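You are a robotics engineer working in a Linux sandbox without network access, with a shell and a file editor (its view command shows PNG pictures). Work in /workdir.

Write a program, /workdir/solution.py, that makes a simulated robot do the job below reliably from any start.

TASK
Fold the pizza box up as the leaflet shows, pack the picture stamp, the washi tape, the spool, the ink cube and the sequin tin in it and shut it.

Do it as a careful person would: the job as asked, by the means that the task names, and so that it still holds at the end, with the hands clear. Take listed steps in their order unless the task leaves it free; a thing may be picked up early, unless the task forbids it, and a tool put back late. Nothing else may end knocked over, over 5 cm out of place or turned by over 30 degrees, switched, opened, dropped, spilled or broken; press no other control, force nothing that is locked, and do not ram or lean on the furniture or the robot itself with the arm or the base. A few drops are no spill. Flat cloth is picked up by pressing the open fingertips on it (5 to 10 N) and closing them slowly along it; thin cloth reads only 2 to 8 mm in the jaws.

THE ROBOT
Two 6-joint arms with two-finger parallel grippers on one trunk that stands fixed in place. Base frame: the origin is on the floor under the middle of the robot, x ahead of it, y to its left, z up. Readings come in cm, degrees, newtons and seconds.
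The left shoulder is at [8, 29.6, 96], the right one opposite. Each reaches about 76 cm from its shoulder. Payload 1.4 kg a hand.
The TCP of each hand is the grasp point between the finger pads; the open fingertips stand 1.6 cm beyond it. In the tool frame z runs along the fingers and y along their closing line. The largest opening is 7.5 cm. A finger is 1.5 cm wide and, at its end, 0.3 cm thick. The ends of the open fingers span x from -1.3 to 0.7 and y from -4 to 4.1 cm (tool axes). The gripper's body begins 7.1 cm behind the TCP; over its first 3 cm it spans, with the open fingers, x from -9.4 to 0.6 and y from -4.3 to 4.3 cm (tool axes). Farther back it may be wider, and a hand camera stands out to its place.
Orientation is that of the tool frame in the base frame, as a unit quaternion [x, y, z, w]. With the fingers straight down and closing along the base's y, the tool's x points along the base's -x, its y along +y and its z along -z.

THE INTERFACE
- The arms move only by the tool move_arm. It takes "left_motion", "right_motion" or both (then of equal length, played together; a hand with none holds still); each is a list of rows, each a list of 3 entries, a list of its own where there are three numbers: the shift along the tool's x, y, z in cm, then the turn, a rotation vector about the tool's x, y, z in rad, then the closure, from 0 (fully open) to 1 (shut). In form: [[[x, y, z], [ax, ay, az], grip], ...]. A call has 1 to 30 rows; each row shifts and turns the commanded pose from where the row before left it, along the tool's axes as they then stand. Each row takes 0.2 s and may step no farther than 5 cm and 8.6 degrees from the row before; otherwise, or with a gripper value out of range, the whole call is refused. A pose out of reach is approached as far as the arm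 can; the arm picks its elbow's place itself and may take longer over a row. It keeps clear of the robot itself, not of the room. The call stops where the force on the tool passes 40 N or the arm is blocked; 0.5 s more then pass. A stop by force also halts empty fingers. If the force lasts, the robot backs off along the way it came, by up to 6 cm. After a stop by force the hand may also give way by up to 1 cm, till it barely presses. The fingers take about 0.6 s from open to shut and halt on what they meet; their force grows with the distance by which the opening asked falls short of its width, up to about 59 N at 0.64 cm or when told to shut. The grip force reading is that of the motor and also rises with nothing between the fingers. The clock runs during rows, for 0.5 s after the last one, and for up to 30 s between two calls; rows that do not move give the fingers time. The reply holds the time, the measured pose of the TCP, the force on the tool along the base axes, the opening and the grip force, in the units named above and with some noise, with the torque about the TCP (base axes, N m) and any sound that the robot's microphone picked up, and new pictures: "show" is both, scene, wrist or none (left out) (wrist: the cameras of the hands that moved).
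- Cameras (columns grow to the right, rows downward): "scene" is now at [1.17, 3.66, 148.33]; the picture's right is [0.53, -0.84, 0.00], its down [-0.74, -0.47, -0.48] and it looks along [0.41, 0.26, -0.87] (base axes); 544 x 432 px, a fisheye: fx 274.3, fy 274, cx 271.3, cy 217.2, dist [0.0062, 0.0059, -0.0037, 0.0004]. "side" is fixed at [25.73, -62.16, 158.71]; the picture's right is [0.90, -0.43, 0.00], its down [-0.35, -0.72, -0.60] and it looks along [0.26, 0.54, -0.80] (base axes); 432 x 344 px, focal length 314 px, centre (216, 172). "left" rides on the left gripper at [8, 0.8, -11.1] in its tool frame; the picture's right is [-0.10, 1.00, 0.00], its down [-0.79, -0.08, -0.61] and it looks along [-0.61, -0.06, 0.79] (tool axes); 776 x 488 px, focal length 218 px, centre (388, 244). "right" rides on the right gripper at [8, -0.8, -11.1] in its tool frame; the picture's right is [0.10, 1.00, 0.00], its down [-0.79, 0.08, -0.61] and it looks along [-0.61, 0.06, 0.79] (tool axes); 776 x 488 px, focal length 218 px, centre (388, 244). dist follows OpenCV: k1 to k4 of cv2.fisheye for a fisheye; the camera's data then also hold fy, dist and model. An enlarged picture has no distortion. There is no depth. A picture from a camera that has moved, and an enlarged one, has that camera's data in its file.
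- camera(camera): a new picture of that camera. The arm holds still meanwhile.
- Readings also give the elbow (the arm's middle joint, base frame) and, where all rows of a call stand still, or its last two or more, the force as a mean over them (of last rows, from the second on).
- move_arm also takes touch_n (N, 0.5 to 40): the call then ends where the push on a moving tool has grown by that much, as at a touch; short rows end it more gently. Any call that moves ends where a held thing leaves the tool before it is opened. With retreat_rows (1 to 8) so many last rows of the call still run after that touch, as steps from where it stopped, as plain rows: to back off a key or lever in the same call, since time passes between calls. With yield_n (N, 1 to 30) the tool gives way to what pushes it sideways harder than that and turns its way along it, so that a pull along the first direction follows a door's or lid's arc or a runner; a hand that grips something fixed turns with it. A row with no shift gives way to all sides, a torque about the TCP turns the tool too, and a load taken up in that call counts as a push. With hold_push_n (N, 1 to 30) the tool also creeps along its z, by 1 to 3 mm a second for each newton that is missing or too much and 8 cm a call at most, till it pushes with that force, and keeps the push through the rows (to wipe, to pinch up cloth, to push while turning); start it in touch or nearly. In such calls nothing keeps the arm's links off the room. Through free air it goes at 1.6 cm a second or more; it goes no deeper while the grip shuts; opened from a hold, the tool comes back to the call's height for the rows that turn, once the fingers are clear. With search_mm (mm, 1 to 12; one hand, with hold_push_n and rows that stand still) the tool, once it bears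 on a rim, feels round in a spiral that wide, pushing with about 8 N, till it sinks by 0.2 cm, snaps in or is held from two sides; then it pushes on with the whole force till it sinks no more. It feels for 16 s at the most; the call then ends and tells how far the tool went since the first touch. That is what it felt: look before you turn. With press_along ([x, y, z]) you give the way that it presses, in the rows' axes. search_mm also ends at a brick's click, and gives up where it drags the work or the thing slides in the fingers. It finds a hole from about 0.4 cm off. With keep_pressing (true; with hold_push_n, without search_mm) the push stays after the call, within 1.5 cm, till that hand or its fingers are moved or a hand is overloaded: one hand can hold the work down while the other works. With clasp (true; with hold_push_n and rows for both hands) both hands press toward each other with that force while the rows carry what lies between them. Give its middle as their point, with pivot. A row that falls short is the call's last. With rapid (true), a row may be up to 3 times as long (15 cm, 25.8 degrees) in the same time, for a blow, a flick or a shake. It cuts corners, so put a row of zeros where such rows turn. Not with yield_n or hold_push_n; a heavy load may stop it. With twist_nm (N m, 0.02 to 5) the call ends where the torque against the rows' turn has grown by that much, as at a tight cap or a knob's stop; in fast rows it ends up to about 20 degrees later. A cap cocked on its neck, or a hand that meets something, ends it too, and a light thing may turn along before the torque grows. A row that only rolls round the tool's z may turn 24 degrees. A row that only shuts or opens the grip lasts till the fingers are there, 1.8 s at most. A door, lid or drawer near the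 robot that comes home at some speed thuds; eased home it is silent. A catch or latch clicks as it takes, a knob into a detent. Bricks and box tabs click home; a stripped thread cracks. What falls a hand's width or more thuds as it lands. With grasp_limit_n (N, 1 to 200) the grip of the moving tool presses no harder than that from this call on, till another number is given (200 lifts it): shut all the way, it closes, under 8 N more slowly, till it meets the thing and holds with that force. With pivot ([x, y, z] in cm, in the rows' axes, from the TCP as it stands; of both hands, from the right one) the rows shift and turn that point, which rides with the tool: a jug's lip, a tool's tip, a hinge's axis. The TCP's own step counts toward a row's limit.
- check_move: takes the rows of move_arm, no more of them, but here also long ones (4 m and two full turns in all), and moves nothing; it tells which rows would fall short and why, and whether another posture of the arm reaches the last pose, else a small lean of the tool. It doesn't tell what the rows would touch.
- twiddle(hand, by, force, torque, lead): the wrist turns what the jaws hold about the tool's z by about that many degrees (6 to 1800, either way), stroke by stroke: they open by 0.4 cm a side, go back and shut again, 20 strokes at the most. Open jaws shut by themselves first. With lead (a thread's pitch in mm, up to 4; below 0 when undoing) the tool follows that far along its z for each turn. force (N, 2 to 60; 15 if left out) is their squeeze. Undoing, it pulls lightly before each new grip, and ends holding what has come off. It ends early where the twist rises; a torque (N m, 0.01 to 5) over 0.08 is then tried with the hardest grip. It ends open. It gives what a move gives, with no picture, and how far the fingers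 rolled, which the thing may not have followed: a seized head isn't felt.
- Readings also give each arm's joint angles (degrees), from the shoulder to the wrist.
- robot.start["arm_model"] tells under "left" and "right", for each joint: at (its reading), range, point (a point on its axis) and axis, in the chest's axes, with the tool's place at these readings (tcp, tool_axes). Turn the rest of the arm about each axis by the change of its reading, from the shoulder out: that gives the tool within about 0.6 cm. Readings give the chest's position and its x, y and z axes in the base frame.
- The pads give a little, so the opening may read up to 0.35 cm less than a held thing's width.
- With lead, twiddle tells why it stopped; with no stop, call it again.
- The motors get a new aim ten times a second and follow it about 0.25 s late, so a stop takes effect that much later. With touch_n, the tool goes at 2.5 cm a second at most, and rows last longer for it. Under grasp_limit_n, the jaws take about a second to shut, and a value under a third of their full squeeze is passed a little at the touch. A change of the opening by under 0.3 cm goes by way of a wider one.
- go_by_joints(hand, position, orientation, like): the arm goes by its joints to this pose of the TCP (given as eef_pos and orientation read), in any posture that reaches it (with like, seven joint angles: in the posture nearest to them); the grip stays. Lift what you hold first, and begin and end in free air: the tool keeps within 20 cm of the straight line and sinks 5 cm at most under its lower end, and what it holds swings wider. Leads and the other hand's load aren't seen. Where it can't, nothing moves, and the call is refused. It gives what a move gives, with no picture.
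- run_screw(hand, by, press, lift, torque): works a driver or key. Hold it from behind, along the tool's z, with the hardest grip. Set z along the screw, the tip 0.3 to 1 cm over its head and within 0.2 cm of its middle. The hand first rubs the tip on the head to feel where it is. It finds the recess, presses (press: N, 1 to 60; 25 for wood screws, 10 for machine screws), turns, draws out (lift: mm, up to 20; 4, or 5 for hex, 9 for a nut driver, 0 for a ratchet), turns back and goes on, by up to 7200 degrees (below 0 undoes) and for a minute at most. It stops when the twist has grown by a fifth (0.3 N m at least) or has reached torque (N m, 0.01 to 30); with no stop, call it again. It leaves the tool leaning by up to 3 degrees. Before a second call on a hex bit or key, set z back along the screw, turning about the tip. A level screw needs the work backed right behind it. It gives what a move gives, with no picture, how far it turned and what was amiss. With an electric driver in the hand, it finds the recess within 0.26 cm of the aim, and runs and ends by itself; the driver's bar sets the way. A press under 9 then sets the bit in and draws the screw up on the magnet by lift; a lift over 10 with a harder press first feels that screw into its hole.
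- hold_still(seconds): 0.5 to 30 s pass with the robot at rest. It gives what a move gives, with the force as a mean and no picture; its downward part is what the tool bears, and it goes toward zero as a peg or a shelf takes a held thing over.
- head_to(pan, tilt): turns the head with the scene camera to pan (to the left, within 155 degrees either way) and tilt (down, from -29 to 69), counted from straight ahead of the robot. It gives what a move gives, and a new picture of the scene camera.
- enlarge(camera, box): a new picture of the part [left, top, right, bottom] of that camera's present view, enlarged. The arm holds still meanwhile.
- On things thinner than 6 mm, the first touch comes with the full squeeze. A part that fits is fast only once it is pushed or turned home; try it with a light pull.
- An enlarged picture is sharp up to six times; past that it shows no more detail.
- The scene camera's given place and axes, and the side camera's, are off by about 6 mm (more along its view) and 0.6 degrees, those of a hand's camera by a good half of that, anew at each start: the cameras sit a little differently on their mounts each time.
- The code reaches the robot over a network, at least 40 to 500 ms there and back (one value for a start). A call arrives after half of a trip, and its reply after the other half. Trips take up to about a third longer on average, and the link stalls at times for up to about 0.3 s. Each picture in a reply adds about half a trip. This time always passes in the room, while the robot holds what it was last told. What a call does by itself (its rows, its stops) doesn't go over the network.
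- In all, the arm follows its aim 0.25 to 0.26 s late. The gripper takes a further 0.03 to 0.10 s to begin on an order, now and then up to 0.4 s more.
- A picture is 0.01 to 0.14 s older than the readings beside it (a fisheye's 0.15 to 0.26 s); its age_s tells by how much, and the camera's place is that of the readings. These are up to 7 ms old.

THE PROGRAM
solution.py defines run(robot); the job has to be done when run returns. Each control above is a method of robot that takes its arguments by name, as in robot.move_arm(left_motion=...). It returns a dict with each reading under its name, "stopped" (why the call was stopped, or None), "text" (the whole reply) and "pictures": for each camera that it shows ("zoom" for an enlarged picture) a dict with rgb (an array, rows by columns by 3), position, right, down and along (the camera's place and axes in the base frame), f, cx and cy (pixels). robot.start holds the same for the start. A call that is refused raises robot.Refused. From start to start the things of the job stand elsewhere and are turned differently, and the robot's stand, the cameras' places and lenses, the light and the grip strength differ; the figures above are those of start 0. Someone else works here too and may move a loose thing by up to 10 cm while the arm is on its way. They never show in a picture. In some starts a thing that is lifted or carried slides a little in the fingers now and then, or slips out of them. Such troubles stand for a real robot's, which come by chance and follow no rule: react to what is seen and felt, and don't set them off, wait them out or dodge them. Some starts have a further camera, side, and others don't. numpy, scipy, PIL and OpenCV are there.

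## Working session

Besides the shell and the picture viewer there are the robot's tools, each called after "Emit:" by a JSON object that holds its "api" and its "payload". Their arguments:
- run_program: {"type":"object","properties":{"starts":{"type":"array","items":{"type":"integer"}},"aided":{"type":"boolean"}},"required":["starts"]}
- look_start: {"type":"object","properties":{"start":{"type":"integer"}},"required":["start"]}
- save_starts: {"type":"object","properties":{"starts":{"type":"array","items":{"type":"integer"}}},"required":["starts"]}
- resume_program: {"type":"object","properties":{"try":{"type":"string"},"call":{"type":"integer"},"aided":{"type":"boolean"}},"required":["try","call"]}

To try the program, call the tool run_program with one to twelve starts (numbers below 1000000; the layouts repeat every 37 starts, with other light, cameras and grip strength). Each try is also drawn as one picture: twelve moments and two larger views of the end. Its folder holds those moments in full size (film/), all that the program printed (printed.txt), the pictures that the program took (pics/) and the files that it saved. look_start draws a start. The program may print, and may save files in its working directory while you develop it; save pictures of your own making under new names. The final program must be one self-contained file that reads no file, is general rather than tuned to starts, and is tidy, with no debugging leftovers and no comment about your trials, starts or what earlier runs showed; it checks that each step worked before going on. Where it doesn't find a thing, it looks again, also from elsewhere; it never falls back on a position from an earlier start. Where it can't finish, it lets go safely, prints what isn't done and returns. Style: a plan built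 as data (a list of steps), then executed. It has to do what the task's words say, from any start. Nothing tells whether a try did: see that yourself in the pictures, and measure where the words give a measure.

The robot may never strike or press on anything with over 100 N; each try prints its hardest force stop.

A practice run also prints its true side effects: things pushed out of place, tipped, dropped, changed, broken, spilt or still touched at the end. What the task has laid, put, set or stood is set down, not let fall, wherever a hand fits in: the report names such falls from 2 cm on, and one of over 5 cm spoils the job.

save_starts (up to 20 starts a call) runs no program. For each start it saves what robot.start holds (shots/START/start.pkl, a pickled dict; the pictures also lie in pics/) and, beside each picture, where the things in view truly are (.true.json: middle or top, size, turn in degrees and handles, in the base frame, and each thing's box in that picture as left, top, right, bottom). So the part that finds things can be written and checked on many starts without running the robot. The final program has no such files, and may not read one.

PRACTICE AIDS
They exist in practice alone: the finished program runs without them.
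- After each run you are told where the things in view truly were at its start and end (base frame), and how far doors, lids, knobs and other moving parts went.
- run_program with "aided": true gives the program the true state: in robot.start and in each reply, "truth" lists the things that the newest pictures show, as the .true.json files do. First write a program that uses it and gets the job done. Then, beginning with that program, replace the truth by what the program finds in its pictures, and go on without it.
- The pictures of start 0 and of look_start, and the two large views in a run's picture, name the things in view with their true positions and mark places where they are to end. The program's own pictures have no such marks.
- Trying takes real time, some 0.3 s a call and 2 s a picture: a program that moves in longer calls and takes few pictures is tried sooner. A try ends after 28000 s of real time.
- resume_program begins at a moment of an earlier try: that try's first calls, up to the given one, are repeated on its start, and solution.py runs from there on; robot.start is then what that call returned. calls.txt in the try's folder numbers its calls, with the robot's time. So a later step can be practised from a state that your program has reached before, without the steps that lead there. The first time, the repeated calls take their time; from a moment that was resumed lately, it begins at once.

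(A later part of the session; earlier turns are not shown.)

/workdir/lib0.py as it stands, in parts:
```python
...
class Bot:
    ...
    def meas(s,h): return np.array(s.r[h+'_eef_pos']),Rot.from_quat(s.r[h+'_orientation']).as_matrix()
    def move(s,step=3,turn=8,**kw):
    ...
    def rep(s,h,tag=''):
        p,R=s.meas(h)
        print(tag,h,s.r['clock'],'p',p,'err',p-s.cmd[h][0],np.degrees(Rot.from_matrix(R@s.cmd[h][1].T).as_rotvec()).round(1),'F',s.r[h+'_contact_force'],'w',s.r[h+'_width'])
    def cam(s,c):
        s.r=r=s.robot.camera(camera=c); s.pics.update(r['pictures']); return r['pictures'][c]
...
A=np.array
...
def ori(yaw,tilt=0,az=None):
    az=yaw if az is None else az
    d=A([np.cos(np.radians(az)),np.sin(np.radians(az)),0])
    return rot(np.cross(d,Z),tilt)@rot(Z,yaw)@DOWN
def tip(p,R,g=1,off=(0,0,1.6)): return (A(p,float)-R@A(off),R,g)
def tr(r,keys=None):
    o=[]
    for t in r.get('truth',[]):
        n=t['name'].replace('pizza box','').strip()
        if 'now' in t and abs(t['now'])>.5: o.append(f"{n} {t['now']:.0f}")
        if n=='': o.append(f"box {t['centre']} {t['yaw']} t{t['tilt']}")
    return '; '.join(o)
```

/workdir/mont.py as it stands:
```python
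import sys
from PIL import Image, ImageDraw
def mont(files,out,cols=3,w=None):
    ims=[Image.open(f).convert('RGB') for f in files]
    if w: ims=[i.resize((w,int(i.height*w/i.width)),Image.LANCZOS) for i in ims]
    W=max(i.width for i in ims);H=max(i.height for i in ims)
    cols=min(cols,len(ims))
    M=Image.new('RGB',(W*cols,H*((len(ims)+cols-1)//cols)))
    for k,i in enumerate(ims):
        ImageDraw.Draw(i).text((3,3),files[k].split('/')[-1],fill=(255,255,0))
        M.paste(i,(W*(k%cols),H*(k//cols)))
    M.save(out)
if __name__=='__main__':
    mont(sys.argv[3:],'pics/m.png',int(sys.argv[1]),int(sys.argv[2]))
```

Emit:
{"api": "run_program", "payload": {"starts": [8], "aided": true}}

```text
start 8: the program ran to its end; ended at 47 s after 41 calls; force stops 0; side effects: swap box is still touched; picture: runs/006_start8/film.png
truly, at the start (base frame, cm): pizza box middle [39.3, -10.4, 74.1], turned 179.0 degrees; picture stamp middle [46.9, 28.5, 75.9], turned -79.0 degrees; pizza box inside top [39.3, -10.6, 74.3], turned 179.0 degrees; washi tape middle [56.1, 29.5, 75.7], turned -85.0 degrees; spool middle [52.2, 21.7, 76.3], turned -85.0 degrees; ink cube middle [42.6, 20.6, 75.8], turned -94.0 degrees; sequin tin middle [37.8, 27.6, 75.9], turned -85.0 degrees; pizza box right side middle [28.6, -10.2, 74.1], turned to -0.0 degrees (shut 90.0, open 0.0); pizza box right front ear middle [28.9, 1.1, 74.1], turned to -0.0 degrees (shut 90.0, open 0.0); pizza box front wall middle [39.6, 0.8, 74.1], turned to -0.0 degrees (shut 90.0, open 0.0); pizza box wall top middle [39.6, 3.7, 74.1], turned to -0.0 degrees (shut 90.0, open 0.0); pizza box right back ear middle [28.4, -21.4, 74.1], turned to 0.0 degrees (shut 90.0, open 0.0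); pizza box inner wall middle [39.7, 6.6, 74.1], turned to -0.0 degrees (shut 90.0, open 0.0); pizza box back wall middle [39.1, -21.6, 74.1], turned to -0.0 degrees (shut 90.0, open 0.0); pizza box left side middle [50.0, -10.6, 74.1], turned to -0.0 degrees (shut 90.0, open 0.0); pizza box left front ear middle [50.3, 0.6, 74.1], turned to -0.0 degrees (shut 90.0, open 0.0)
truly, at the end (base frame, cm): pizza box middle [39.8, -10.8, 74.1], turned 180.0 degrees; picture stamp middle [46.9, 28.5, 75.9], turned -79.0 degrees; pizza box inside top [39.8, -11.0, 74.3], turned 180.0 degrees; washi tape middle [56.1, 29.5, 75.7], turned -85.0 degrees; spool middle [52.2, 21.7, 76.3], turned -85.0 degrees; ink cube middle [42.6, 20.6, 75.8], turned -94.0 degrees; sequin tin middle [37.8, 27.6, 75.9], turned -85.0 degrees; pizza box front wall middle [39.9, 0.4, 74.2], turned to 0.0 degrees (shut 90.0, open 0.0); pizza box right side middle [29.1, -10.7, 74.2], turned to 1.3 degrees (shut 90.0, open 0.0); pizza box wall top middle [40.0, 3.3, 74.2], turned to -0.0 degrees (shut 90.0, open 0.0); pizza box right back ear middle [29.1, -21.9, 74.2], turned to 0.0 degrees (shut 90.0, open 0.0); pizza box left front ear middle [50.6, 0.4, 74.2], turned to 0.0 degrees (shut 90.0, open 0.0); pizza box left side middle [50.6, -10.9, 74.2], turned to 0.0 degrees (shut 90.0, open 0.0); pizza box inner wall middle [40.0, 6.2, 74.2], turned to -0.0 degrees (shut 90.0, open 0.0); pizza box back wall middle [39.8, -22.0, 74.1], turned to 0.0 degrees (shut 90.0, open 0.0); pizza box right front ear middle [29.2, 0.5, 74.2], turned to 0.0 degrees (shut 90.0, open 0.0)
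truly, parts that move: pizza box right side turns from 90 (shut) to 0 (open) degrees: -0 at the start, -0 to 1.3 on the way, 1.3 at the end; pizza box right front ear turns from 90 (shut) to 0 (open) degrees: -0 at the start, -0 to -0 on the way, 0 at the end; pizza box front wall turns from 90 (shut) to 0 (open) degrees: -0 at the start, -0 to -0 on the way, 0 at the end; pizza box wall top turns from 90 (shut) to 0 (open) degrees: -0 at the start, -0 to -0 on the way, -0 at the end; pizza box right back ear turns from 90 (shut) to 0 (open) degrees: 0 at the start, 0 to 0 on the way, 0 at the end; pizza box inner wall turns from 90 (shut) to 0 (open) degrees: -0 at the start, -0 to -0 on the way, -0 at the end; pizza box back wall turns from 90 (shut) to 0 (open) degrees: -0 at the start, -0 to -0 on the way, 0 at the end; pizza box left side turns from 90 (shut) to 0 (open) degrees: -0 at the start, -0 to -0 on the way, 0 at the end
] [0.  0.3 0.1] F [-0.2, 0.0, 0.5] w 0.01
74.2 right 26.6 p [ 24.95 -15.06  75.82] err [-0.05 -0.06  0.02] [0.  0.3 0.1] F [-1.3, -1.0, 0.3] w 0.01
74.0 right 27.9 p [ 24.99 -15.09  75.63] err [-0.01 -0.09  0.03] [0.  0.3 0. ] F [-1.2, 0.0, 1.3] w 0.01
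73.8 right 29.1 p [ 25.01 -15.11  75.41] err [ 0.01 -0.11  0.01] [-0.1  0.2  0. ] F [-1.2, 0.2, 1.7] w 0.01
73.6 right 30.3 p [ 24.99 -15.12  75.38] err [-0.01 -0.12  0.18] [-0.1  0.2  0. ] F [-0.7, -0.5, 7.0] w 0.01
25.3 right 31.9 p [ 25.03 -15.14  75.38] err [-0.27 -0.14  0.18] [-0.1  0.7 -0.2] F [-0.5, 2.9, 8.2] w 0.01
box [39.5, -10.6, 74.1] 179.0 t0
25.6 right 33.2 p [ 25.08 -15.15  75.39] err [-0.52 -0.15  0.19] [ 0.   1.1 -0.4] F [-4.1, 1.9, 10.4] w 0.01
box [39.5, -10.6, 74.1] 179.0 t0
25.9 right 34.4 p [ 25.12 -15.17  75.39] err [-0.78 -0.17  0.19] [ 0.2  1.9 -0.6] F [-5.2, 2.5, 10.2] w 0.01
box [39.5, -10.6, 74.1] 179.0 t0
26.2 right 35.6 p [ 25.17 -15.17  75.39] err [-1.03 -0.17  0.19] [ 0.1  2.7 -0.8] F [-5.5, 2.4, 10.6] w 0.01
box [39.5, -10.6, 74.1] 179.0 t0
26.5 right 36.8 p [ 25.18 -15.18  75.38] err [-1.32 -0.18  0.18] [-0.1  3.2 -0.9] F [-7.2, 1.6, 14.2] w 0.01
box [39.5, -10.6, 74.1] 179.0 t0
26.8 right 38.1 p [ 25.22 -15.16  75.4 ] err [-1.58 -0.16  0.2 ] [ 0.3  3.9 -1.1] F [-7.3, 2.2, 11.3] w 0.01
box [39.5, -10.6, 74.1] 179.0 t0
27.1 right 39.3 p [ 25.27 -15.16  75.42] err [-1.83 -0.16  0.22] [ 0.5  4.7 -1.2] F [-6.6, 2.2, 9.5] w 0.01
box [39.5, -10.6, 74.1] 179.0 t0
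box [39.5, -10.6, 74.1] 179.0 t0
10 right 40.7 p [ 26.69 -15.19  76.01] err [-0.54 -0.19 -0.02] [-0.2  1.1 -0.6] F [0.2, 0.3, -3.1] w 0.01
box [39.8, -10.8, 74.1] 180.0 t0; right side 1
box [39.8, -10.8, 74.1] 180.0 t0; right side 1
20 right 42.1 p [ 27.38 -15.    76.78] err [-0.13  0.   -0.06] [ 0.4  0.4 -0.2] F [-1.0, -1.4, -1.8] w 0.01
box [39.8, -10.8, 74.1] 180.0 t0; right side 1
box [39.8, -10.8, 74.1] 180.0 t0; right side 1
30 right 43.5 p [ 27.84 -15.09  77.48] err [-0.09 -0.09 -0.12] [ 0.4  0.2 -0.2] F [-0.8, 0.5, -1.4] w 0.01
box [39.8, -10.8, 74.1] 180.0 t0; right side 1
box [39.8, -10.8, 74.1] 180.0 t0; right side 1
45 right 45.4 p [ 28.77 -15.02  78.51] err [-0.05 -0.02 -0.08] [ 0.4  0.2 -0.1] F [-3.7, -1.1, 0.0] w 0.01
box [39.8, -10.8, 74.1] 180.0 t0; right side 1
box [39.8, -10.8, 74.1] 180.0 t0; right side 1
60 right 47.2 p [ 28.87 -14.95  78.63] err [-1.08  0.05 -0.73] [ 0.4  0.2 -0.2] F [-0.4, 0.1, -1.0] w 0.01
box [39.8, -10.8, 74.1] 180.0 t0; right side 1
box [39.8, -10.8, 74.1] 180.0 t0; right side 1
```

```bash
cd /workdir; head -12 runs/006_start8/printed.txt; python3 mont.py 3 520 $(ls runs/006_start8/pics/*{zoom,right}.png | grep -v 000 | sed -n '1p;7p;8p')
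```

```text
 left 8.1 p [43.25 -3.34 77.5 ] err [-0.32  0.14  0.05] [ 0.2 -0.1 -0.2] F [1.7, -1.3, 1.1] w 0.0
75.4 left 9.3 p [43.24 -3.29 76.86] err [-0.33  0.19  0.01] [ 0.3  0.1 -0.2] F [-2.8, 1.0, 1.5] w 0.0
75.1 left 10.6 p [43.26 -3.34 76.63] err [-0.31  0.14  0.08] [ 0.3  0.1 -0.2] F [-2.8, 2.4, 0.8] w 0.0
74.8 left 11.9 p [43.3  -3.45 76.4 ] err [-0.27  0.03  0.15] [ 0.2  0.  -0.2] F [-0.9, 1.5, 2.0] w 0.0
74.5 left 13.1 p [43.34 -3.44 76.1 ] err [-0.23  0.04  0.15] [ 0.2  0.  -0.2] F [-0.8, 0.4, 1.0] w 0.0
74.2 left 14.3 p [43.33 -3.45 75.73] err [-0.24  0.03  0.08] [ 0.3 -0.  -0.2] F [1.0, -0.2, 2.9] w 0.0
73.9 left 15.6 p [43.26 -3.48 75.65] err [-0.31  0.    0.3 ] [ 0.3 -0.  -0.3] F [0.9, -0.7, 6.6] w 0.0
73.6 left 16.8 p [43.36 -3.47 75.59] err [-0.21  0.01  0.54] [ 0.3 -0.1 -0.2] F [-5.1, 4.5, 10.0] w 0.0
73.3 left 18.1 p [43.4  -3.61 75.49] err [-0.17 -0.13  0.74] [ 0.2  0.  -0.3] F [-6.3, 6.0, 14.8] w 0.0
75.4 right 19.3 p [ 24.91 -15.03  76.92] err [-0.09 -0.03 -0.08] [0.  0.3 0. ] F [0.6, 0.5, 1.4] w 0.01
75.2 right 20.5 p [ 24.9  -15.03  76.68] err [-0.1  -0.03 -0.12] [0.  0.2 0. ] F [0.7, -0.4, 1.3] w 0.01
75.0 right 21.7 p [ 24.87 -15.12  76.44] err [-0.13 -0.12 -0.16] [0.  0.3 0. ] F [0.8, -0.2, 0.5] w 0.01
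```

View /workdir/pics/m.png

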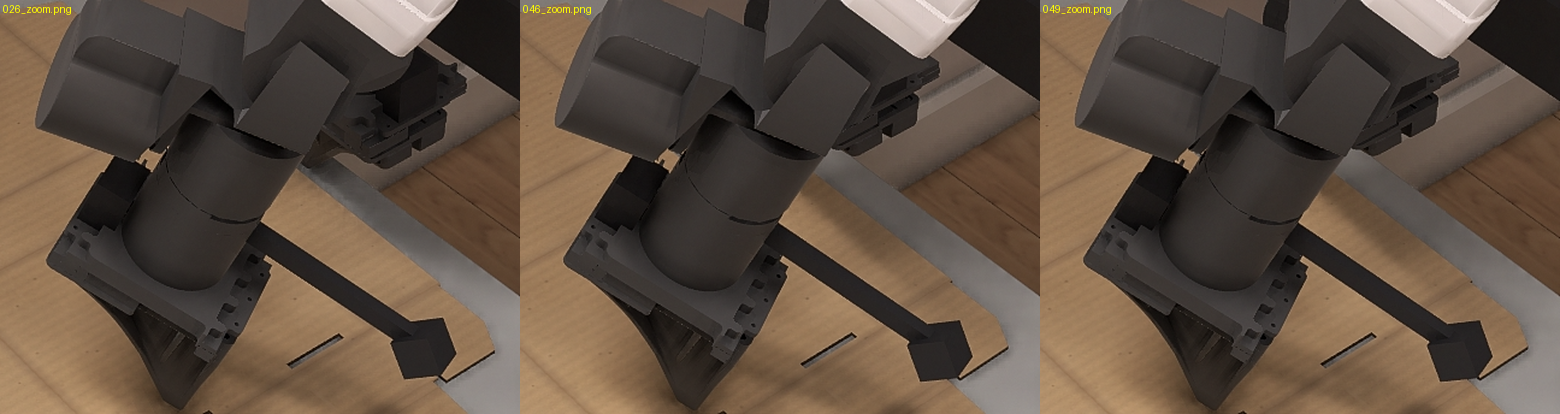

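```bash
cd /workdir; cat > e.py <<'E'
def run(robot):
    b=Bot(robot);t=time.time()
    r=robot.head_to(pan=-15,tilt=62);b.pics.update(r['pictures'])
    L=ori(-85,25,-80);R=ori(90,15,0)
    b.move(left=[tip([30,30,95],ori(-20)),tip([45,-5,82],L)],right=[tip([25,-14,90],R),tip([25.2,-15,77],R)])
    b.move(left=[tip([45,-5,73.1],L)],step=1);b.rep('left')
    b.move(right=[tip([25.2,-15,73.5],R)]*2,step=.5);b.rep('right')
    z0=b.meas('right')[0][2]-1.6*np.cos(np.radians(15))
    b.move(right=[tip([26.9,-15,z0-.2],R)],step=.5);b.rep('right')
    for dz in (-.1,0,.1,.2,.4):
        b.move(right=[tip([26.9,-15,z0+dz],R)]*2,step=.05);b.rep('right',dz);print(tr(b.r))
    b.cam('right')
    x=26.9;z=z0
    for a in (10,20,30,45,60):
        b.move(right=[tip([x+5.1*(1-np.cos(np.radians(a))),-15,z+4.5*np.sin(np.radians(a))],R)],step=.2);b.rep('right',a);print(tr(b.r))
    b.cam('right')
    for xx,zz in ((30,3.5),(26,3.5),(31,3.5),(27,3.5),(32.5,3.5),(27,3.5),(34,3),(28,3.5)):
        b.move(right=[tip([xx,-15,z+zz],R)],step=.7);b.rep('right',xx);print(tr(b.r))
    for i in range(3):
        print(tr(robot.hold_still(seconds=5)))
    b.cam('left')
E
cat lib0.py e.py > solution.py
```

```text
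(no output)
```

Emit:
{"api": "run_program", "payload": {"starts": [8], "aided": true}}

```text
start 8: the program ran to its end; ended at 63 s after 29 calls; force stops 0; side effects: swap box is still touched; picture: runs/007_start8/film.png
truly, at the start (base frame, cm): pizza box middle [39.3, -10.4, 74.1], turned 179.0 degrees; picture stamp middle [46.9, 28.5, 75.9], turned -79.0 degrees; pizza box inside top [39.3, -10.6, 74.3], turned 179.0 degrees; washi tape middle [56.1, 29.5, 75.7], turned -85.0 degrees; spool middle [52.2, 21.7, 76.3], turned -85.0 degrees; ink cube middle [42.6, 20.6, 75.8], turned -94.0 degrees; sequin tin middle [37.8, 27.6, 75.9], turned -85.0 degrees; pizza box right side middle [28.6, -10.2, 74.1], turned to -0.0 degrees (shut 90.0, open 0.0); pizza box right front ear middle [28.9, 1.1, 74.1], turned to -0.0 degrees (shut 90.0, open 0.0); pizza box front wall middle [39.6, 0.8, 74.1], turned to -0.0 degrees (shut 90.0, open 0.0); pizza box wall top middle [39.6, 3.7, 74.1], turned to -0.0 degrees (shut 90.0, open 0.0); pizza box right back ear middle [28.4, -21.4, 74.1], turned to 0.0 degrees (shut 90.0, open 0.0); pizza box inner wall middle [39.7, 6.6, 74.1], turned to -0.0 degrees (shut 90.0, open 0.0); pizza box back wall middle [39.1, -21.6, 74.1], turned to -0.0 degrees (shut 90.0, open 0.0); pizza box left side middle [50.0, -10.6, 74.1], turned to -0.0 degrees (shut 90.0, open 0.0); pizza box left front ear middle [50.3, 0.6, 74.1], turned to -0.0 degrees (shut 90.0, open 0.0)
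truly, at the end (base frame, cm): pizza box middle [39.8, -10.8, 74.1], turned -180.0 degrees; picture stamp middle [46.9, 28.5, 75.9], turned -79.0 degrees; pizza box inside top [39.8, -11.0, 74.3], turned -180.0 degrees; washi tape middle [56.1, 29.5, 75.7], turned -85.0 degrees; spool middle [52.2, 21.7, 76.3], turned -85.0 degrees; ink cube middle [42.6, 20.6, 75.8], turned -94.0 degrees; sequin tin middle [37.8, 27.6, 75.9], turned -85.0 degrees; pizza box right side middle [29.0, -10.9, 74.2], turned to 0.0 degrees (shut 90.0, open 0.0); pizza box front wall middle [39.7, 0.4, 74.2], turned to 0.0 degrees (shut 90.0, open 0.0); pizza box left front ear middle [50.4, 0.5, 74.2], turned to 0.0 degrees (shut 90.0, open 0.0); pizza box right back ear middle [29.1, -22.1, 74.2], turned to -0.0 degrees (shut 90.0, open 0.0); pizza box left side middle [50.5, -10.8, 74.1], turned to 0.0 degrees (shut 90.0, open 0.0); pizza box wall top middle [39.7, 3.3, 74.2], turned to -0.0 degrees (shut 90.0, open 0.0); pizza box inner wall middle [39.7, 6.1, 74.2], turned to -0.0 degrees (shut 90.0, open 0.0); pizza box back wall middle [39.8, -22.1, 74.1], turned to 0.0 degrees (shut 90.0, open 0.0); pizza box right front ear middle [29.0, 0.4, 74.2], turned to 0.0 degrees (shut 90.0, open 0.0)
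truly, parts that move: pizza box right side turns from 90 (shut) to 0 (open) degrees: -0 at the start, -0 to -0 on the way, 0 at the end; pizza box right front ear turns from 90 (shut) to 0 (open) degrees: -0 at the start, -0 to -0 on the way, 0 at the end; pizza box front wall turns from 90 (shut) to 0 (open) degrees: -0 at the start, -0 to -0 on the way, 0 at the end; pizza box wall top turns from 90 (shut) to 0 (open) degrees: -0 at the start, -0 to -0 on the way, -0 at the end; pizza box right back ear turns from 90 (shut) to 0 (open) degrees: 0 at the start, 0 to 0 on the way, -0 at the end; pizza box inner wall turns from 90 (shut) to 0 (open) degrees: -0 at the start, -0 to -0 on the way, -0 at the end; pizza box back wall turns from 90 (shut) to 0 (open) degrees: -0 at the start, -0 to -0 on the way, 0 at the end; pizza box left side turns from 90 (shut) to 0 (open) degrees: -0 at the start, -0 to -0 on the way, 0 at the end
.5, 74.1] 179.0 t0
0 right 16.0 p [ 24.99 -15.16  75.19] err [-1.5  -0.16  0.02] [-0.   3.7 -0.3] F [-13.7, 5.4, 25.4] w 0.01
box [39.4, -10.5, 74.1] 179.0 t0
0.1 right 17.2 p [ 24.99 -15.14  75.2 ] err [-1.5  -0.14 -0.07] [-0.   3.7 -0.3] F [-9.6, 5.9, 18.2] w 0.01
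box [39.4, -10.5, 74.1] 179.0 t0
0.2 right 18.7 p [ 24.99 -15.14  75.2 ] err [-1.5  -0.14 -0.17] [ 0.1  3.6 -0.2] F [-8.4, 6.6, 16.8] w 0.01
box [39.4, -10.5, 74.1] 179.0 t0
0.4 right 20.5 p [ 25.6  -15.2   75.35] err [-0.89 -0.2  -0.22] [-0.   2.1 -0.5] F [-2.6, -0.7, 1.9] w 0.01
box [39.6, -10.7, 74.1] 180.0 t0
10 right 21.7 p [ 26.24 -15.11  75.81] err [-0.32 -0.11 -0.14] [-0.   0.9  0. ] F [-1.2, 0.5, -1.2] w 0.01
box [39.7, -10.7, 74.1] -180.0 t0
20 right 23.1 p [ 26.64 -14.91  76.55] err [-0.15  0.09 -0.16] [ 0.4  0.1 -0. ] F [-0.5, 0.1, -2.3] w 0.01
box [39.7, -10.8, 74.1] -180.0 t0
30 right 24.7 p [ 26.97 -14.91  77.37] err [-0.2   0.09 -0.05] [0.3 0.  0. ] F [-1.2, 0.0, -2.3] w 0.01
box [39.7, -10.8, 74.1] -180.0 t0
45 right 26.8 p [ 27.88 -15.08  78.28] err [-0.1  -0.08 -0.07] [ 0.1 -0.  -0.2] F [0.2, 0.3, -1.9] w 0.01
box [39.7, -10.8, 74.1] -180.0 t0
60 right 28.8 p [ 29.04 -15.03  79.11] err [ 0.   -0.03  0.04] [-0.1 -0.2 -0.2] F [-0.1, -0.8, 1.6] w 0.01
box [39.7, -10.8, 74.1] -180.0 t0
30 right 29.9 p [ 29.34 -15.07  78.66] err [-0.25 -0.07 -0.01] [-0.1 -0.  -0. ] F [-3.0, -3.5, 1.8] w 0.01
box [39.7, -10.8, 74.1] -180.0 t0
26 right 31.7 p [ 25.46 -15.11  78.59] err [-0.13 -0.11 -0.08] [0.1 0.2 0.2] F [1.8, 2.0, -1.0] w 0.01
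box [39.7, -10.8, 74.1] -180.0 t0
31 right 33.9 p [ 30.53 -14.99  78.68] err [-0.06  0.01  0.01] [ 0.3 -0.2 -0.1] F [-1.6, -1.6, 0.9] w 0.01
box [39.7, -10.8, 74.1] -180.0 t0
27 right 35.8 p [ 26.6  -15.12  78.48] err [ 0.01 -0.12 -0.19] [0.1 0.2 0.2] F [1.6, 2.0, -1.0] w 0.01
box [39.7, -10.8, 74.1] -180.0 t0
32.5 right 38.0 p [ 32.02 -15.07  78.68] err [-0.07 -0.07  0.01] [ 0.1 -0.2 -0.2] F [-2.1, 0.0, -2.1] w 0.01
box [39.7, -10.8, 74.1] -180.0 t0
27 right 40.3 p [ 26.59 -15.06  78.56] err [ 0.   -0.06 -0.11] [0.1 0.2 0.2] F [2.0, 1.8, -0.2] w 0.01
box [39.7, -10.8, 74.1] -180.0 t0
34 right 43.1 p [ 33.48 -14.96  78.06] err [-0.11  0.04 -0.11] [ 0.3 -0.2 -0.1] F [-1.1, -0.1, -2.3] w 0.01
box [39.7, -10.8, 74.1] -180.0 t0
28 right 45.5 p [ 27.61 -15.05  78.52] err [ 0.02 -0.05 -0.15] [0.1 0.2 0.2] F [1.5, 1.6, -1.1] w 0.01
box [39.7, -10.8, 74.1] -180.0 t0
box [39.7, -10.8, 74.1] -180.0 t0
box [39.7, -10.8, 74.1] -180.0 t0
box [39.8, -10.8, 74.1] -180.0 t0
```

```bash
cd /workdir; head -5 runs/007_start8/printed.txt; python3 - <<'E'
from PIL import Image
import glob
fs=sorted(glob.glob('runs/007_start8/pics/*right.png'))[1:]+sorted(glob.glob('runs/007_start8/pics/*left.png'))[1:]
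M=Image.new('RGB',(1552,488))
M.paste(Image.open(fs[0]),(0,0));M.paste(Image.open(fs[2]),(776,0));M.save('pics/m.png')
E
```

```text
 left 9.7 p [44.73 -4.36 75.48] err [-0.15 -0.03  0.93] [0.3 0.  0.1] F [-6.1, 5.7, 15.2] w 0.0
 right 11.9 p [ 24.79 -15.07  75.17] err [ 0.   -0.07  0.12] [ 0.  -0.1 -0.2] F [-5.4, -0.4, 7.2] w 0.01
 right 13.3 p [ 24.98 -15.19  75.16] err [-1.51 -0.19  0.19] [-0.1  3.6 -0.3] F [-14.8, 5.0, 28.1] w 0.01
-0.1 right 14.8 p [ 24.99 -15.17  75.18] err [-1.5  -0.17  0.11] [-0.   3.7 -0.3] F [-14.2, 5.6, 24.9] w 0.01
box [39.4, -10.5, 74.1] 179.0 t0
```

View /workdir/pics/m.png

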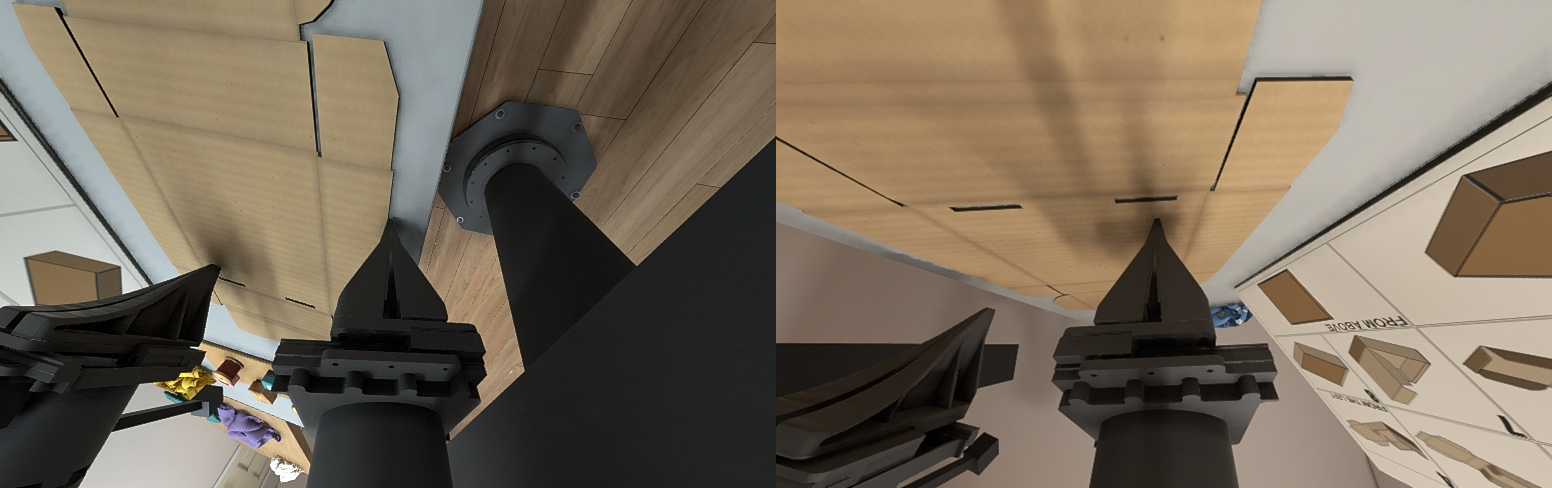

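```bash
cd /workdir; cat > e.py <<'E'
def run(robot):
    b=Bot(robot);t=time.time()
    r=robot.head_to(pan=-15,tilt=62);b.pics.update(r['pictures'])
    H=A([31.15,-10.3,74.3]);U=-X
    def pose(ui,zi,psi,w):
        R=ori(90,psi,180);d=U*np.cos(np.radians(psi))+Z*np.sin(np.radians(psi))
        return tip(H+U*ui+Z*zi+d*w/2,R,1-w/7.5)
    def rep(tag):
        p,R=b.meas('right');print(tag,(p-b.cmd['right'][0]).round(1),b.r['right_contact_force'],b.r['right_width'],b.r['right_grasp_force'],tr(b.r))
    b.move(right=[pose(-1.5,12,-8,7.5),pose(-1.5,3,-8,7.5)]);b.cam('right')
    z=1.0
    while z>-1:
        b.move(right=[pose(-1.5,z,-8,7.5)]*2,step=1)
        if b.r['right_contact_force'][2]>3.5:break
        z-=.15
    rep(z);b.cam('right')
    zt=z-7.5*np.sin(np.radians(8))
    for ui,psi,w in ((-1.8,-6,7.0),(-1.8,-4,6.8),(-1.7,-2,6.6),(-1.5,0,6.4),(-1.3,2,6.2),(-1.1,5,6.0),(-.9,10,5.8),(-.7,20,5.6),(-.5,30,5.3)):
        zi=max(zt+.3-.25,zt-w*np.sin(np.radians(psi)))
        b.move(right=[pose(ui,zi,psi,w)],step=.2,turn=1.5);rep(psi)
        if psi in(0,10,30):b.cam('right')
    b.move(right=[pose(-1.5,1,30,7.5),pose(-1.5,6,30,7.5)],step=1);rep('off')
E
cat lib0.py e.py > solution.py; cat > v.py <<'E'
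import sys,glob,os
from PIL import Image, ImageDraw
# v.py cam cols crop(l,t,r,b|0) scale [idx...]   newest run unless RUN set
run=os.environ.get('RUN'); run=sorted(glob.glob(f'runs/{run}_*' if run else 'runs/*'),key=os.path.getmtime)[-1]
fs=[f for c in sys.argv[1].split(',') for f in glob.glob(f'{run}/pics/*_{c}.png') if '/000_' not in f]
fs.sort(key=lambda f:int(os.path.basename(f).split('_')[0]))
print(run,len(fs))
if len(sys.argv)>5: fs=[fs[int(i)] for i in sys.argv[5:]]
ims=[Image.open(f).convert('RGB') for f in fs]
if sys.argv[3]!='0': ims=[i.crop(tuple(map(int,sys.argv[3].split(',')))) if i.width>700 else i for i in ims]
w=int(sys.argv[4]); ims=[i.resize((w,i.height*w//i.width),Image.LANCZOS) for i in ims]
cols=min(int(sys.argv[2]),len(ims));H=max(i.height for i in ims)
M=Image.new('RGB',(w*cols,H*((len(ims)+cols-1)//cols)))
for k,i in enumerate(ims):
    ImageDraw.Draw(i).text((3,3),os.path.basename(fs[k]),fill=(255,255,0)); M.paste(i,(w*(k%cols),H*(k//cols)))
M.save('pics/m.png')
E
```

```text
(no output)
```

Emit:
{"api": "run_program", "payload": {"starts": [8], "aided": true}}

```text
start 8: the program ran to its end; ended at 27 s after 21 calls; force stops 0; side effects: none; picture: runs/008_start8/film.png
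truly, at the start (base frame, cm): pizza box middle [39.3, -10.4, 74.1], turned 179.0 degrees; picture stamp middle [46.9, 28.5, 75.9], turned -79.0 degrees; pizza box inside top [39.3, -10.6, 74.3], turned 179.0 degrees; washi tape middle [56.1, 29.5, 75.7], turned -85.0 degrees; spool middle [52.2, 21.7, 76.3], turned -85.0 degrees; ink cube middle [42.6, 20.6, 75.8], turned -94.0 degrees; sequin tin middle [37.8, 27.6, 75.9], turned -85.0 degrees; pizza box right side middle [28.6, -10.2, 74.1], turned to -0.0 degrees (shut 90.0, open 0.0); pizza box right front ear middle [28.9, 1.1, 74.1], turned to -0.0 degrees (shut 90.0, open 0.0); pizza box front wall middle [39.6, 0.8, 74.1], turned to -0.0 degrees (shut 90.0, open 0.0); pizza box wall top middle [39.6, 3.7, 74.1], turned to -0.0 degrees (shut 90.0, open 0.0); pizza box right back ear middle [28.4, -21.4, 74.1], turned to 0.0 degrees (shut 90.0, open 0.0); pizza box inner wall middle [39.7, 6.6, 74.1], turned to -0.0 degrees (shut 90.0, open 0.0); pizza box back wall middle [39.1, -21.6, 74.1], turned to -0.0 degrees (shut 90.0, open 0.0); pizza box left side middle [50.0, -10.6, 74.1], turned to -0.0 degrees (shut 90.0, open 0.0); pizza box left front ear middle [50.3, 0.6, 74.1], turned to -0.0 degrees (shut 90.0, open 0.0)
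truly, at the end (base frame, cm): pizza box middle [39.5, -10.5, 74.1], turned 179.0 degrees; picture stamp middle [46.9, 28.5, 75.9], turned -79.0 degrees; pizza box inside top [39.5, -10.6, 74.3], turned 179.0 degrees; washi tape middle [56.1, 29.5, 75.7], turned -85.0 degrees; spool middle [52.2, 21.7, 76.3], turned -85.0 degrees; ink cube middle [42.6, 20.6, 75.8], turned -94.0 degrees; sequin tin middle [37.8, 27.6, 75.9], turned -85.0 degrees; pizza box right side middle [28.8, -10.3, 74.2], turned to 0.6 degrees (shut 90.0, open 0.0); pizza box right back ear middle [28.6, -21.5, 74.2], turned to 0.0 degrees (shut 90.0, open 0.0); pizza box right front ear middle [29.0, 1.0, 74.2], turned to 0.0 degrees (shut 90.0, open 0.0); pizza box back wall middle [39.3, -21.7, 74.2], turned to 0.0 degrees (shut 90.0, open 0.0); pizza box front wall middle [39.7, 0.8, 74.2], turned to 0.0 degrees (shut 90.0, open 0.0); pizza box wall top middle [39.7, 3.6, 74.2], turned to -0.0 degrees (shut 90.0, open 0.0); pizza box inner wall middle [39.8, 6.5, 74.2], turned to -0.0 degrees (shut 90.0, open 0.0); pizza box left side middle [50.2, -10.7, 74.2], turned to 0.0 degrees (shut 90.0, open 0.0); pizza box right lid wing middle [29.4, -32.6, 74.2], turned to 0.0 degrees (shut 90.0, open 0.0)
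truly, parts that move: pizza box right side turns from 90 (shut) to 0 (open) degrees: -0 at the start, -0 to 1.1 on the way, 0.6 at the end; pizza box right front ear turns from 90 (shut) to 0 (open) degrees: -0 at the start, -0 to -0 on the way, 0 at the end; pizza box front wall turns from 90 (shut) to 0 (open) degrees: -0 at the start, -0 to 0.1 on the way, 0 at the end; pizza box wall top turns from 90 (shut) to 0 (open) degrees: -0 at the start, -0 to -0 on the way, -0 at the end; pizza box right back ear turns from 90 (shut) to 0 (open) degrees: 0 at the start, 0 to 0 on the way, 0 at the end; pizza box inner wall turns from 90 (shut) to 0 (open) degrees: -0 at the start, -0 to -0 on the way, -0 at the end; pizza box back wall turns from 90 (shut) to 0 (open) degrees: -0 at the start, -0 to -0 on the way, 0 at the end; pizza box left side turns from 90 (shut) to 0 (open) degrees: -0 at the start, -0 to -0 on the way, 0 at the end
0.5499999999999999 [ 0.  -0.1  0.1] [0.3, -0.1, 4.4] 7.52 0.1 box [39.3, -10.4, 74.1] 179.0 t0
-6 [-0.3 -0.1  0.1] [1.0, 1.4, 5.1] 6.98 0.2 box [39.3, -10.4, 74.1] 179.0 t0
-4 [-0.3 -0.1  0.1] [-2.9, -0.3, 4.6] 6.83 0.4 box [39.4, -10.4, 74.2] 179.0 t0
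-2 [-0.2 -0.2  0.2] [-0.1, 1.4, 4.9] 6.64 0.0 box [39.6, -10.4, 74.2] 179.0 t0
0 [-0.1 -0.2  0.1] [-2.9, -2.4, 6.3] 6.43 0.0 box [39.7, -10.5, 74.2] 178.0 t0
2 [ 0.1 -0.1  0.1] [-2.7, -0.6, 4.6] 6.24 1.7 box [39.9, -10.5, 74.1] 178.0 t0; right side 1
5 [ 0.1 -0.1  0.1] [-0.4, 0.9, 5.6] 6.04 0.1 box [39.8, -10.5, 74.1] 179.0 t0; right side 1
10 [ 0.2 -0.1  0.2] [-3.0, -0.6, 6.9] 5.78 0.0 box [39.8, -10.5, 74.1] 179.0 t0; right side 1
20 [ 0.2 -0.1  0.4] [-1.2, 1.0, 10.1] 5.69 0.0 box [39.7, -10.5, 74.1] 179.0 t0; right side 1
30 [ 0.1 -0.1  0.6] [1.8, 0.9, 14.7] 5.29 0.0 box [39.5, -10.5, 74.1] 179.0 t0; right side 1
off [ 0.  -0.2 -0.1] [-0.6, -0.4, -1.2] 7.51 0.1 box [39.5, -10.5, 74.1] 179.0 t0; right side 1
```

```bash
cd /workdir; python3 v.py right 3 190,100,590,360 480
```

```text
runs/008_start8 5
```

View /workdir/pics/m.png

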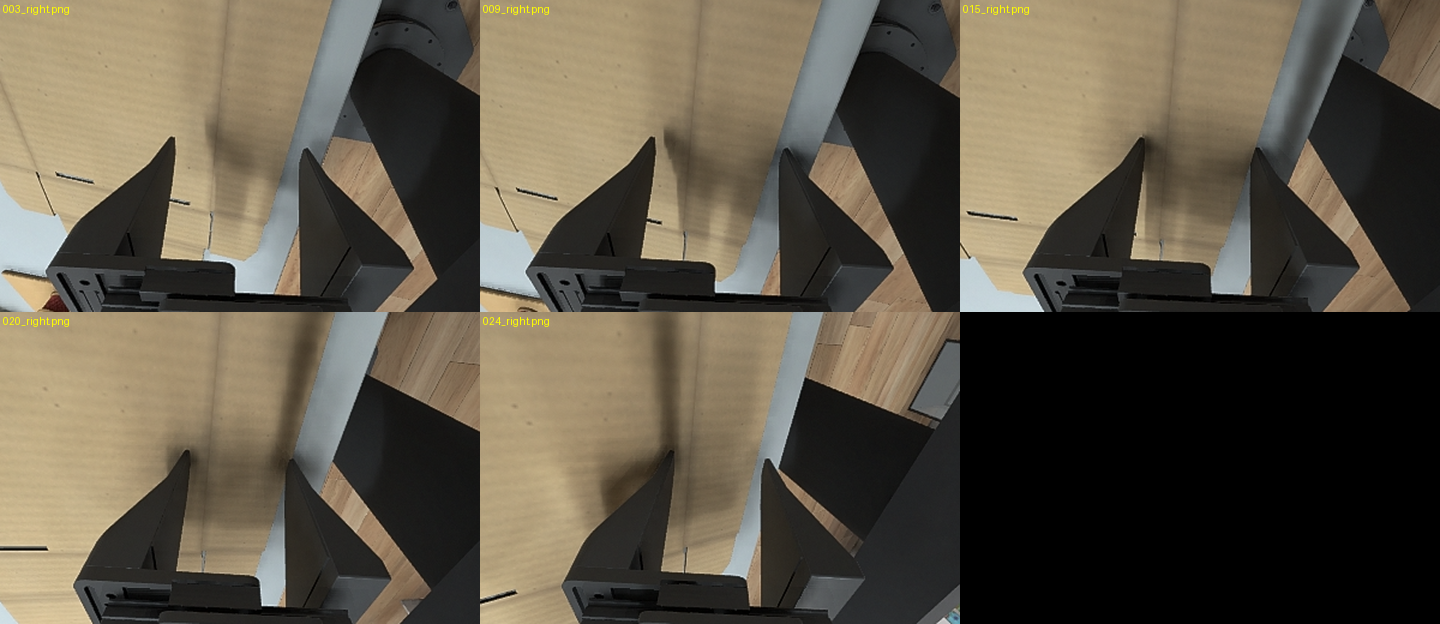

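```bash
cd /workdir; cat >> lib0.py <<'E'
def boxT(r):
    t=[t for t in r['truth'] if t['name']=='pizza box'][0]
    return A(t['centre'][:2]+[74.3]),t['yaw']
def ang(r,n):
    t=[t for t in r['truth'] if t['name']=='pizza box '+n]
    return t[0]['now'] if t else None
def dirv(a): return A([np.cos(np.radians(a)),np.sin(np.radians(a)),0])
def sin(a): return np.sin(np.radians(a))
def cos(a): return np.cos(np.radians(a))
E
cat > e.py <<'E'
def run(robot):
    b=Bot(robot);t=time.time()
    r=robot.head_to(pan=-15,tilt=62);b.pics.update(r['pictures'])
    def pose(ui,zi,psi,w,g=None):
        R=ori(yaw-90,psi,yaw);d=U*cos(psi)+Z*sin(psi)
        return tip(H+U*ui+Z*zi+d*w/2,R,1-w/7.5 if g is None else g)
    def rep(tag):
        p,R=b.meas('right');print(tag,(p-b.cmd['right'][0]).round(1),b.r['right_contact_force'],b.r['right_width'],b.r['right_grasp_force'],tr(b.r))
    for lim,deep in ((8,.7),(15,1.1)):
        C,yaw=boxT(b.r);U=dirv(yaw);H=C+U*8.15
        b.move(right=[pose(-1.5,8,-6,7.5),pose(-1.5,3,-6,7.5),pose(-1.5,.3,-6,7.5)],step=2)
        b.move(right=[pose(-2,.1,-4,7.2),pose(-2,-.2,-1,7.0),pose(-2,-deep,0,7.0)],step=.2,turn=1);rep('down')
        b.move(right=[pose(-2,-deep,0,7.0,1)]*3,grasp_limit_n=lim);rep('shut')
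        for psi in (2,4,8,15,25):
            w=b.r['right_width']
            if w<3:break
            b.move(right=[pose(-2,-deep+psi*.01,psi,w,1)],step=.2,turn=1);rep(psi)
        b.cam('right')
        b.move(right=[pose(-2,1,psi,7.5),pose(-2,8,psi,7.5)],step=1);rep('off')
        if ang(b.r,'right side')>10:return
    C,yaw=boxT(b.r);U=dirv(yaw);H=C+U*8.15
    L=ori(-90,25,-80)
    b.move(left=[tip([30,30,95],ori(-20)),tip([45,-5,82],L)])
    b.move(left=[tip([45,-5,72.9],L)],step=1);b.rep('left')
    H[1]=-5
    def po(u,z,psi,w=4): return pose(u-w*cos(psi),z-w*sin(psi),psi,w)
    b.move(right=[po(6,6,-35),po(6,1,-35)],grasp_limit_n=200)
    z=.2
    while z>-1.5:
        b.move(right=[po(6,z,-35)]*2,step=1)
        if b.r['right_contact_force'][2]>3:break
        z-=.1
    rep(z)
    for u,dz in ((5,.1),(4,.15),(3,.2),(3,.5),(3,1),(2.5,2),(1,3),(-1,3)):
        b.move(right=[po(u,z+dz,-35)],step=.2);rep((u,dz))
        if dz==.2:b.cam('right')
    b.move(right=[po(5,5,-35)],step=1);rep('off')
E
cat lib0.py e.py > solution.py
```

```text
(no output)
```

Emit:
{"api": "run_program", "payload": {"starts": [8], "aided": true}}

```text
start 8: the program ran to its end; ended at 83 s after 42 calls; force stops 0; side effects: none; picture: runs/009_start8/film.png
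truly, at the start (base frame, cm): pizza box middle [39.3, -10.4, 74.1], turned 179.0 degrees; picture stamp middle [46.9, 28.5, 75.9], turned -79.0 degrees; pizza box inside top [39.3, -10.6, 74.3], turned 179.0 degrees; washi tape middle [56.1, 29.5, 75.7], turned -85.0 degrees; spool middle [52.2, 21.7, 76.3], turned -85.0 degrees; ink cube middle [42.6, 20.6, 75.8], turned -94.0 degrees; sequin tin middle [37.8, 27.6, 75.9], turned -85.0 degrees; pizza box right side middle [28.6, -10.2, 74.1], turned to -0.0 degrees (shut 90.0, open 0.0); pizza box right front ear middle [28.9, 1.1, 74.1], turned to -0.0 degrees (shut 90.0, open 0.0); pizza box front wall middle [39.6, 0.8, 74.1], turned to -0.0 degrees (shut 90.0, open 0.0); pizza box wall top middle [39.6, 3.7, 74.1], turned to -0.0 degrees (shut 90.0, open 0.0); pizza box right back ear middle [28.4, -21.4, 74.1], turned to 0.0 degrees (shut 90.0, open 0.0); pizza box inner wall middle [39.7, 6.6, 74.1], turned to -0.0 degrees (shut 90.0, open 0.0); pizza box back wall middle [39.1, -21.6, 74.1], turned to -0.0 degrees (shut 90.0, open 0.0); pizza box left side middle [50.0, -10.6, 74.1], turned to -0.0 degrees (shut 90.0, open 0.0); pizza box left front ear middle [50.3, 0.6, 74.1], turned to -0.0 degrees (shut 90.0, open 0.0)
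truly, at the end (base frame, cm): pizza box middle [42.8, -11.3, 74.2], turned 175.0 degrees; picture stamp middle [46.9, 28.5, 75.9], turned -79.0 degrees; pizza box inside top [42.8, -11.5, 74.3], turned 175.0 degrees; washi tape middle [56.1, 29.5, 75.7], turned -85.0 degrees; spool middle [52.2, 21.7, 76.3], turned -85.0 degrees; ink cube middle [42.6, 20.6, 75.8], turned -94.0 degrees; sequin tin middle [37.8, 27.6, 75.9], turned -85.0 degrees; pizza box inner wall middle [44.2, 5.6, 74.2], turned to 0.0 degrees (shut 90.0, open 0.0); pizza box wall top middle [44.0, 2.8, 74.2], turned to 0.0 degrees (shut 90.0, open 0.0); pizza box right front ear middle [33.1, 0.8, 74.4], turned to 0.0 degrees (shut 90.0, open 0.0); pizza box right side middle [32.1, -10.4, 74.4], turned to 4.8 degrees (shut 90.0, open 0.0); pizza box front wall middle [43.7, -0.1, 74.2], turned to 0.1 degrees (shut 90.0, open 0.0); pizza box right back ear middle [31.2, -21.6, 74.4], turned to 0.0 degrees (shut 90.0, open 0.0); pizza box left front ear middle [54.4, -1.0, 74.2], turned to 0.1 degrees (shut 90.0, open 0.0); goods board middle [47.2, 25.1, 74.4], turned -85.0 degrees; pizza box back wall middle [41.9, -22.5, 74.2], turned to -0.0 degrees (shut 90.0, open 0.0)
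truly, parts that move: pizza box right side turns from 90 (shut) to 0 (open) degrees: -0 at the start, -0 to 20.8 on the way, 4.8 at the end; pizza box right front ear turns from 90 (shut) to 0 (open) degrees: -0 at the start, -0 to -0 on the way, 0 at the end; pizza box front wall turns from 90 (shut) to 0 (open) degrees: -0 at the start, -0 to 0.2 on the way, 0.1 at the end; pizza box wall top turns from 90 (shut) to 0 (open) degrees: -0 at the start, -0 to -0 on the way, 0 at the end; pizza box right back ear turns from 90 (shut) to 0 (open) degrees: 0 at the start, 0 to 0 on the way, 0 at the end; pizza box inner wall turns from 90 (shut) to 0 (open) degrees: -0 at the start, -0 to -0 on the way, 0 at the end; pizza box back wall turns from 90 (shut) to 0 (open) degrees: -0 at the start, -0 to 0.1 on the way, -0 at the end; pizza box left side turns from 90 (shut) to 0 (open) degrees: -0 at the start, -0 to -0 on the way, 0 at the end
down [-0.3 -0.1  0.3] [-3.9, -1.7, 11.3] 6.99 1.5 box [39.5, -10.5, 74.1] 179.0 t0
shut [-0.3 -0.1  0.3] [-1.1, 2.9, 10.1] 6.7 6.6 box [39.5, -10.4, 74.1] 179.0 t0
2 [-0.5 -0.2  0.4] [-5.9, -0.5, 8.6] 5.77 3.7 box [39.9, -10.5, 74.1] 179.0 t0; right side 1
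4 [-0.6 -0.3  0.4] [-5.1, -2.8, 6.3] 4.11 0.1 box [40.0, -10.5, 74.1] 179.0 t0; right side 1
8 [-0.4 -0.3  0.4] [-6.1, -2.0, 4.8] 1.23 0.1 box [39.7, -10.5, 74.1] 179.0 t0; right side 1
off [-0.1  0.  -0.1] [0.0, -0.8, -1.3] 7.51 0.1 box [40.4, -10.7, 74.1] 179.0 t0; right side 1
down [-0.3 -0.1  0.7] [-2.7, -0.2, 18.4] 7.01 2.6 box [40.4, -10.7, 74.1] 179.0 t0; right side 1
shut [-0.4 -0.2  0.7] [-4.9, 2.1, 18.8] 6.77 10.5 box [40.5, -10.7, 74.1] 179.0 t0; right side 1
2 [-0.5 -0.2  0.7] [-7.1, 2.4, 17.4] 6.75 10.5 box [40.5, -10.7, 74.1] 179.0 t0; right side 4
4 [-0.5 -0.2  0.7] [-6.4, 2.1, 17.3] 6.74 9.7 box [40.5, -10.7, 74.1] 179.0 t0; right side 6
8 [-0.5 -0.2  0.8] [-6.0, 2.0, 17.2] 6.68 12.3 box [40.5, -10.7, 74.1] 179.0 t0; right side 12
15 [-0.8 -0.2  0.8] [-1.0, 2.6, 11.8] 5.95 6.3 box [40.5, -10.7, 74.1] 179.0 t0; right side 21
25 [-0.6 -0.2  0.3] [-5.4, -4.1, 3.6] 1.98 0.0 box [40.3, -10.7, 74.1] 179.0 t0; right side 5
off [-0.   0.1 -0.1] [-0.1, -0.4, -1.4] 7.49 0.1 box [41.1, -11.0, 74.2] 178.0 t0; right side 5
 left 53.0 p [38.47  8.21 79.1 ] err [-6.41 12.54  4.75] [ 6.7  6.2 23.6] F [1.0, 0.5, 2.4] w 0.0
-0.7 [ 0.1 -0.   0.2] [-0.7, -1.2, 3.9] 4.0 0.1 box [41.1, -11.0, 74.2] 178.0 t0; right side 5
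(5, 0.1) [-0.1 -0.   0.1] [-1.7, -2.9, 2.9] 4.07 0.1 box [41.1, -11.0, 74.2] 178.0 t0; right side 5
(4, 0.15) [-0.1 -0.1  0.1] [-1.1, -0.6, 0.9] 4.07 0.1 box [41.8, -11.2, 74.1] 177.0 t0; right side 5
(3, 0.2) [-0.1 -0.   0.1] [-1.5, -2.6, 1.3] 4.07 0.0 box [42.6, -11.3, 74.2] 176.0 t0; right side 5
(3, 0.5) [-0.1  0.  -0.1] [-0.1, 0.8, -2.0] 4.07 0.6 box [42.8, -11.3, 74.2] 175.0 t0; right side 5
(3, 1) [-0.   0.  -0.1] [0.3, 3.2, -3.6] 4.07 0.0 box [42.8, -11.3, 74.2] 175.0 t0; right side 5
(2.5, 2) [0.1 0.  0.1] [0.2, 0.7, -2.1] 4.07 0.0 box [42.8, -11.3, 74.2] 175.0 t0; right side 5
(1, 3) [-0. -0. -0.] [0.2, 0.8, -2.5] 4.07 0.0 box [42.8, -11.3, 74.2] 175.0 t0; right side 5
(-1, 3) [-0.   0.1  0.1] [-1.5, -2.3, 2.2] 4.07 0.1 box [42.8, -11.3, 74.2] 175.0 t0; right side 5
off [-0.2 -0.   0.1] [0.1, -0.4, -2.0] 4.07 0.0 box [42.8, -11.3, 74.2] 175.0 t0; right side 5
```

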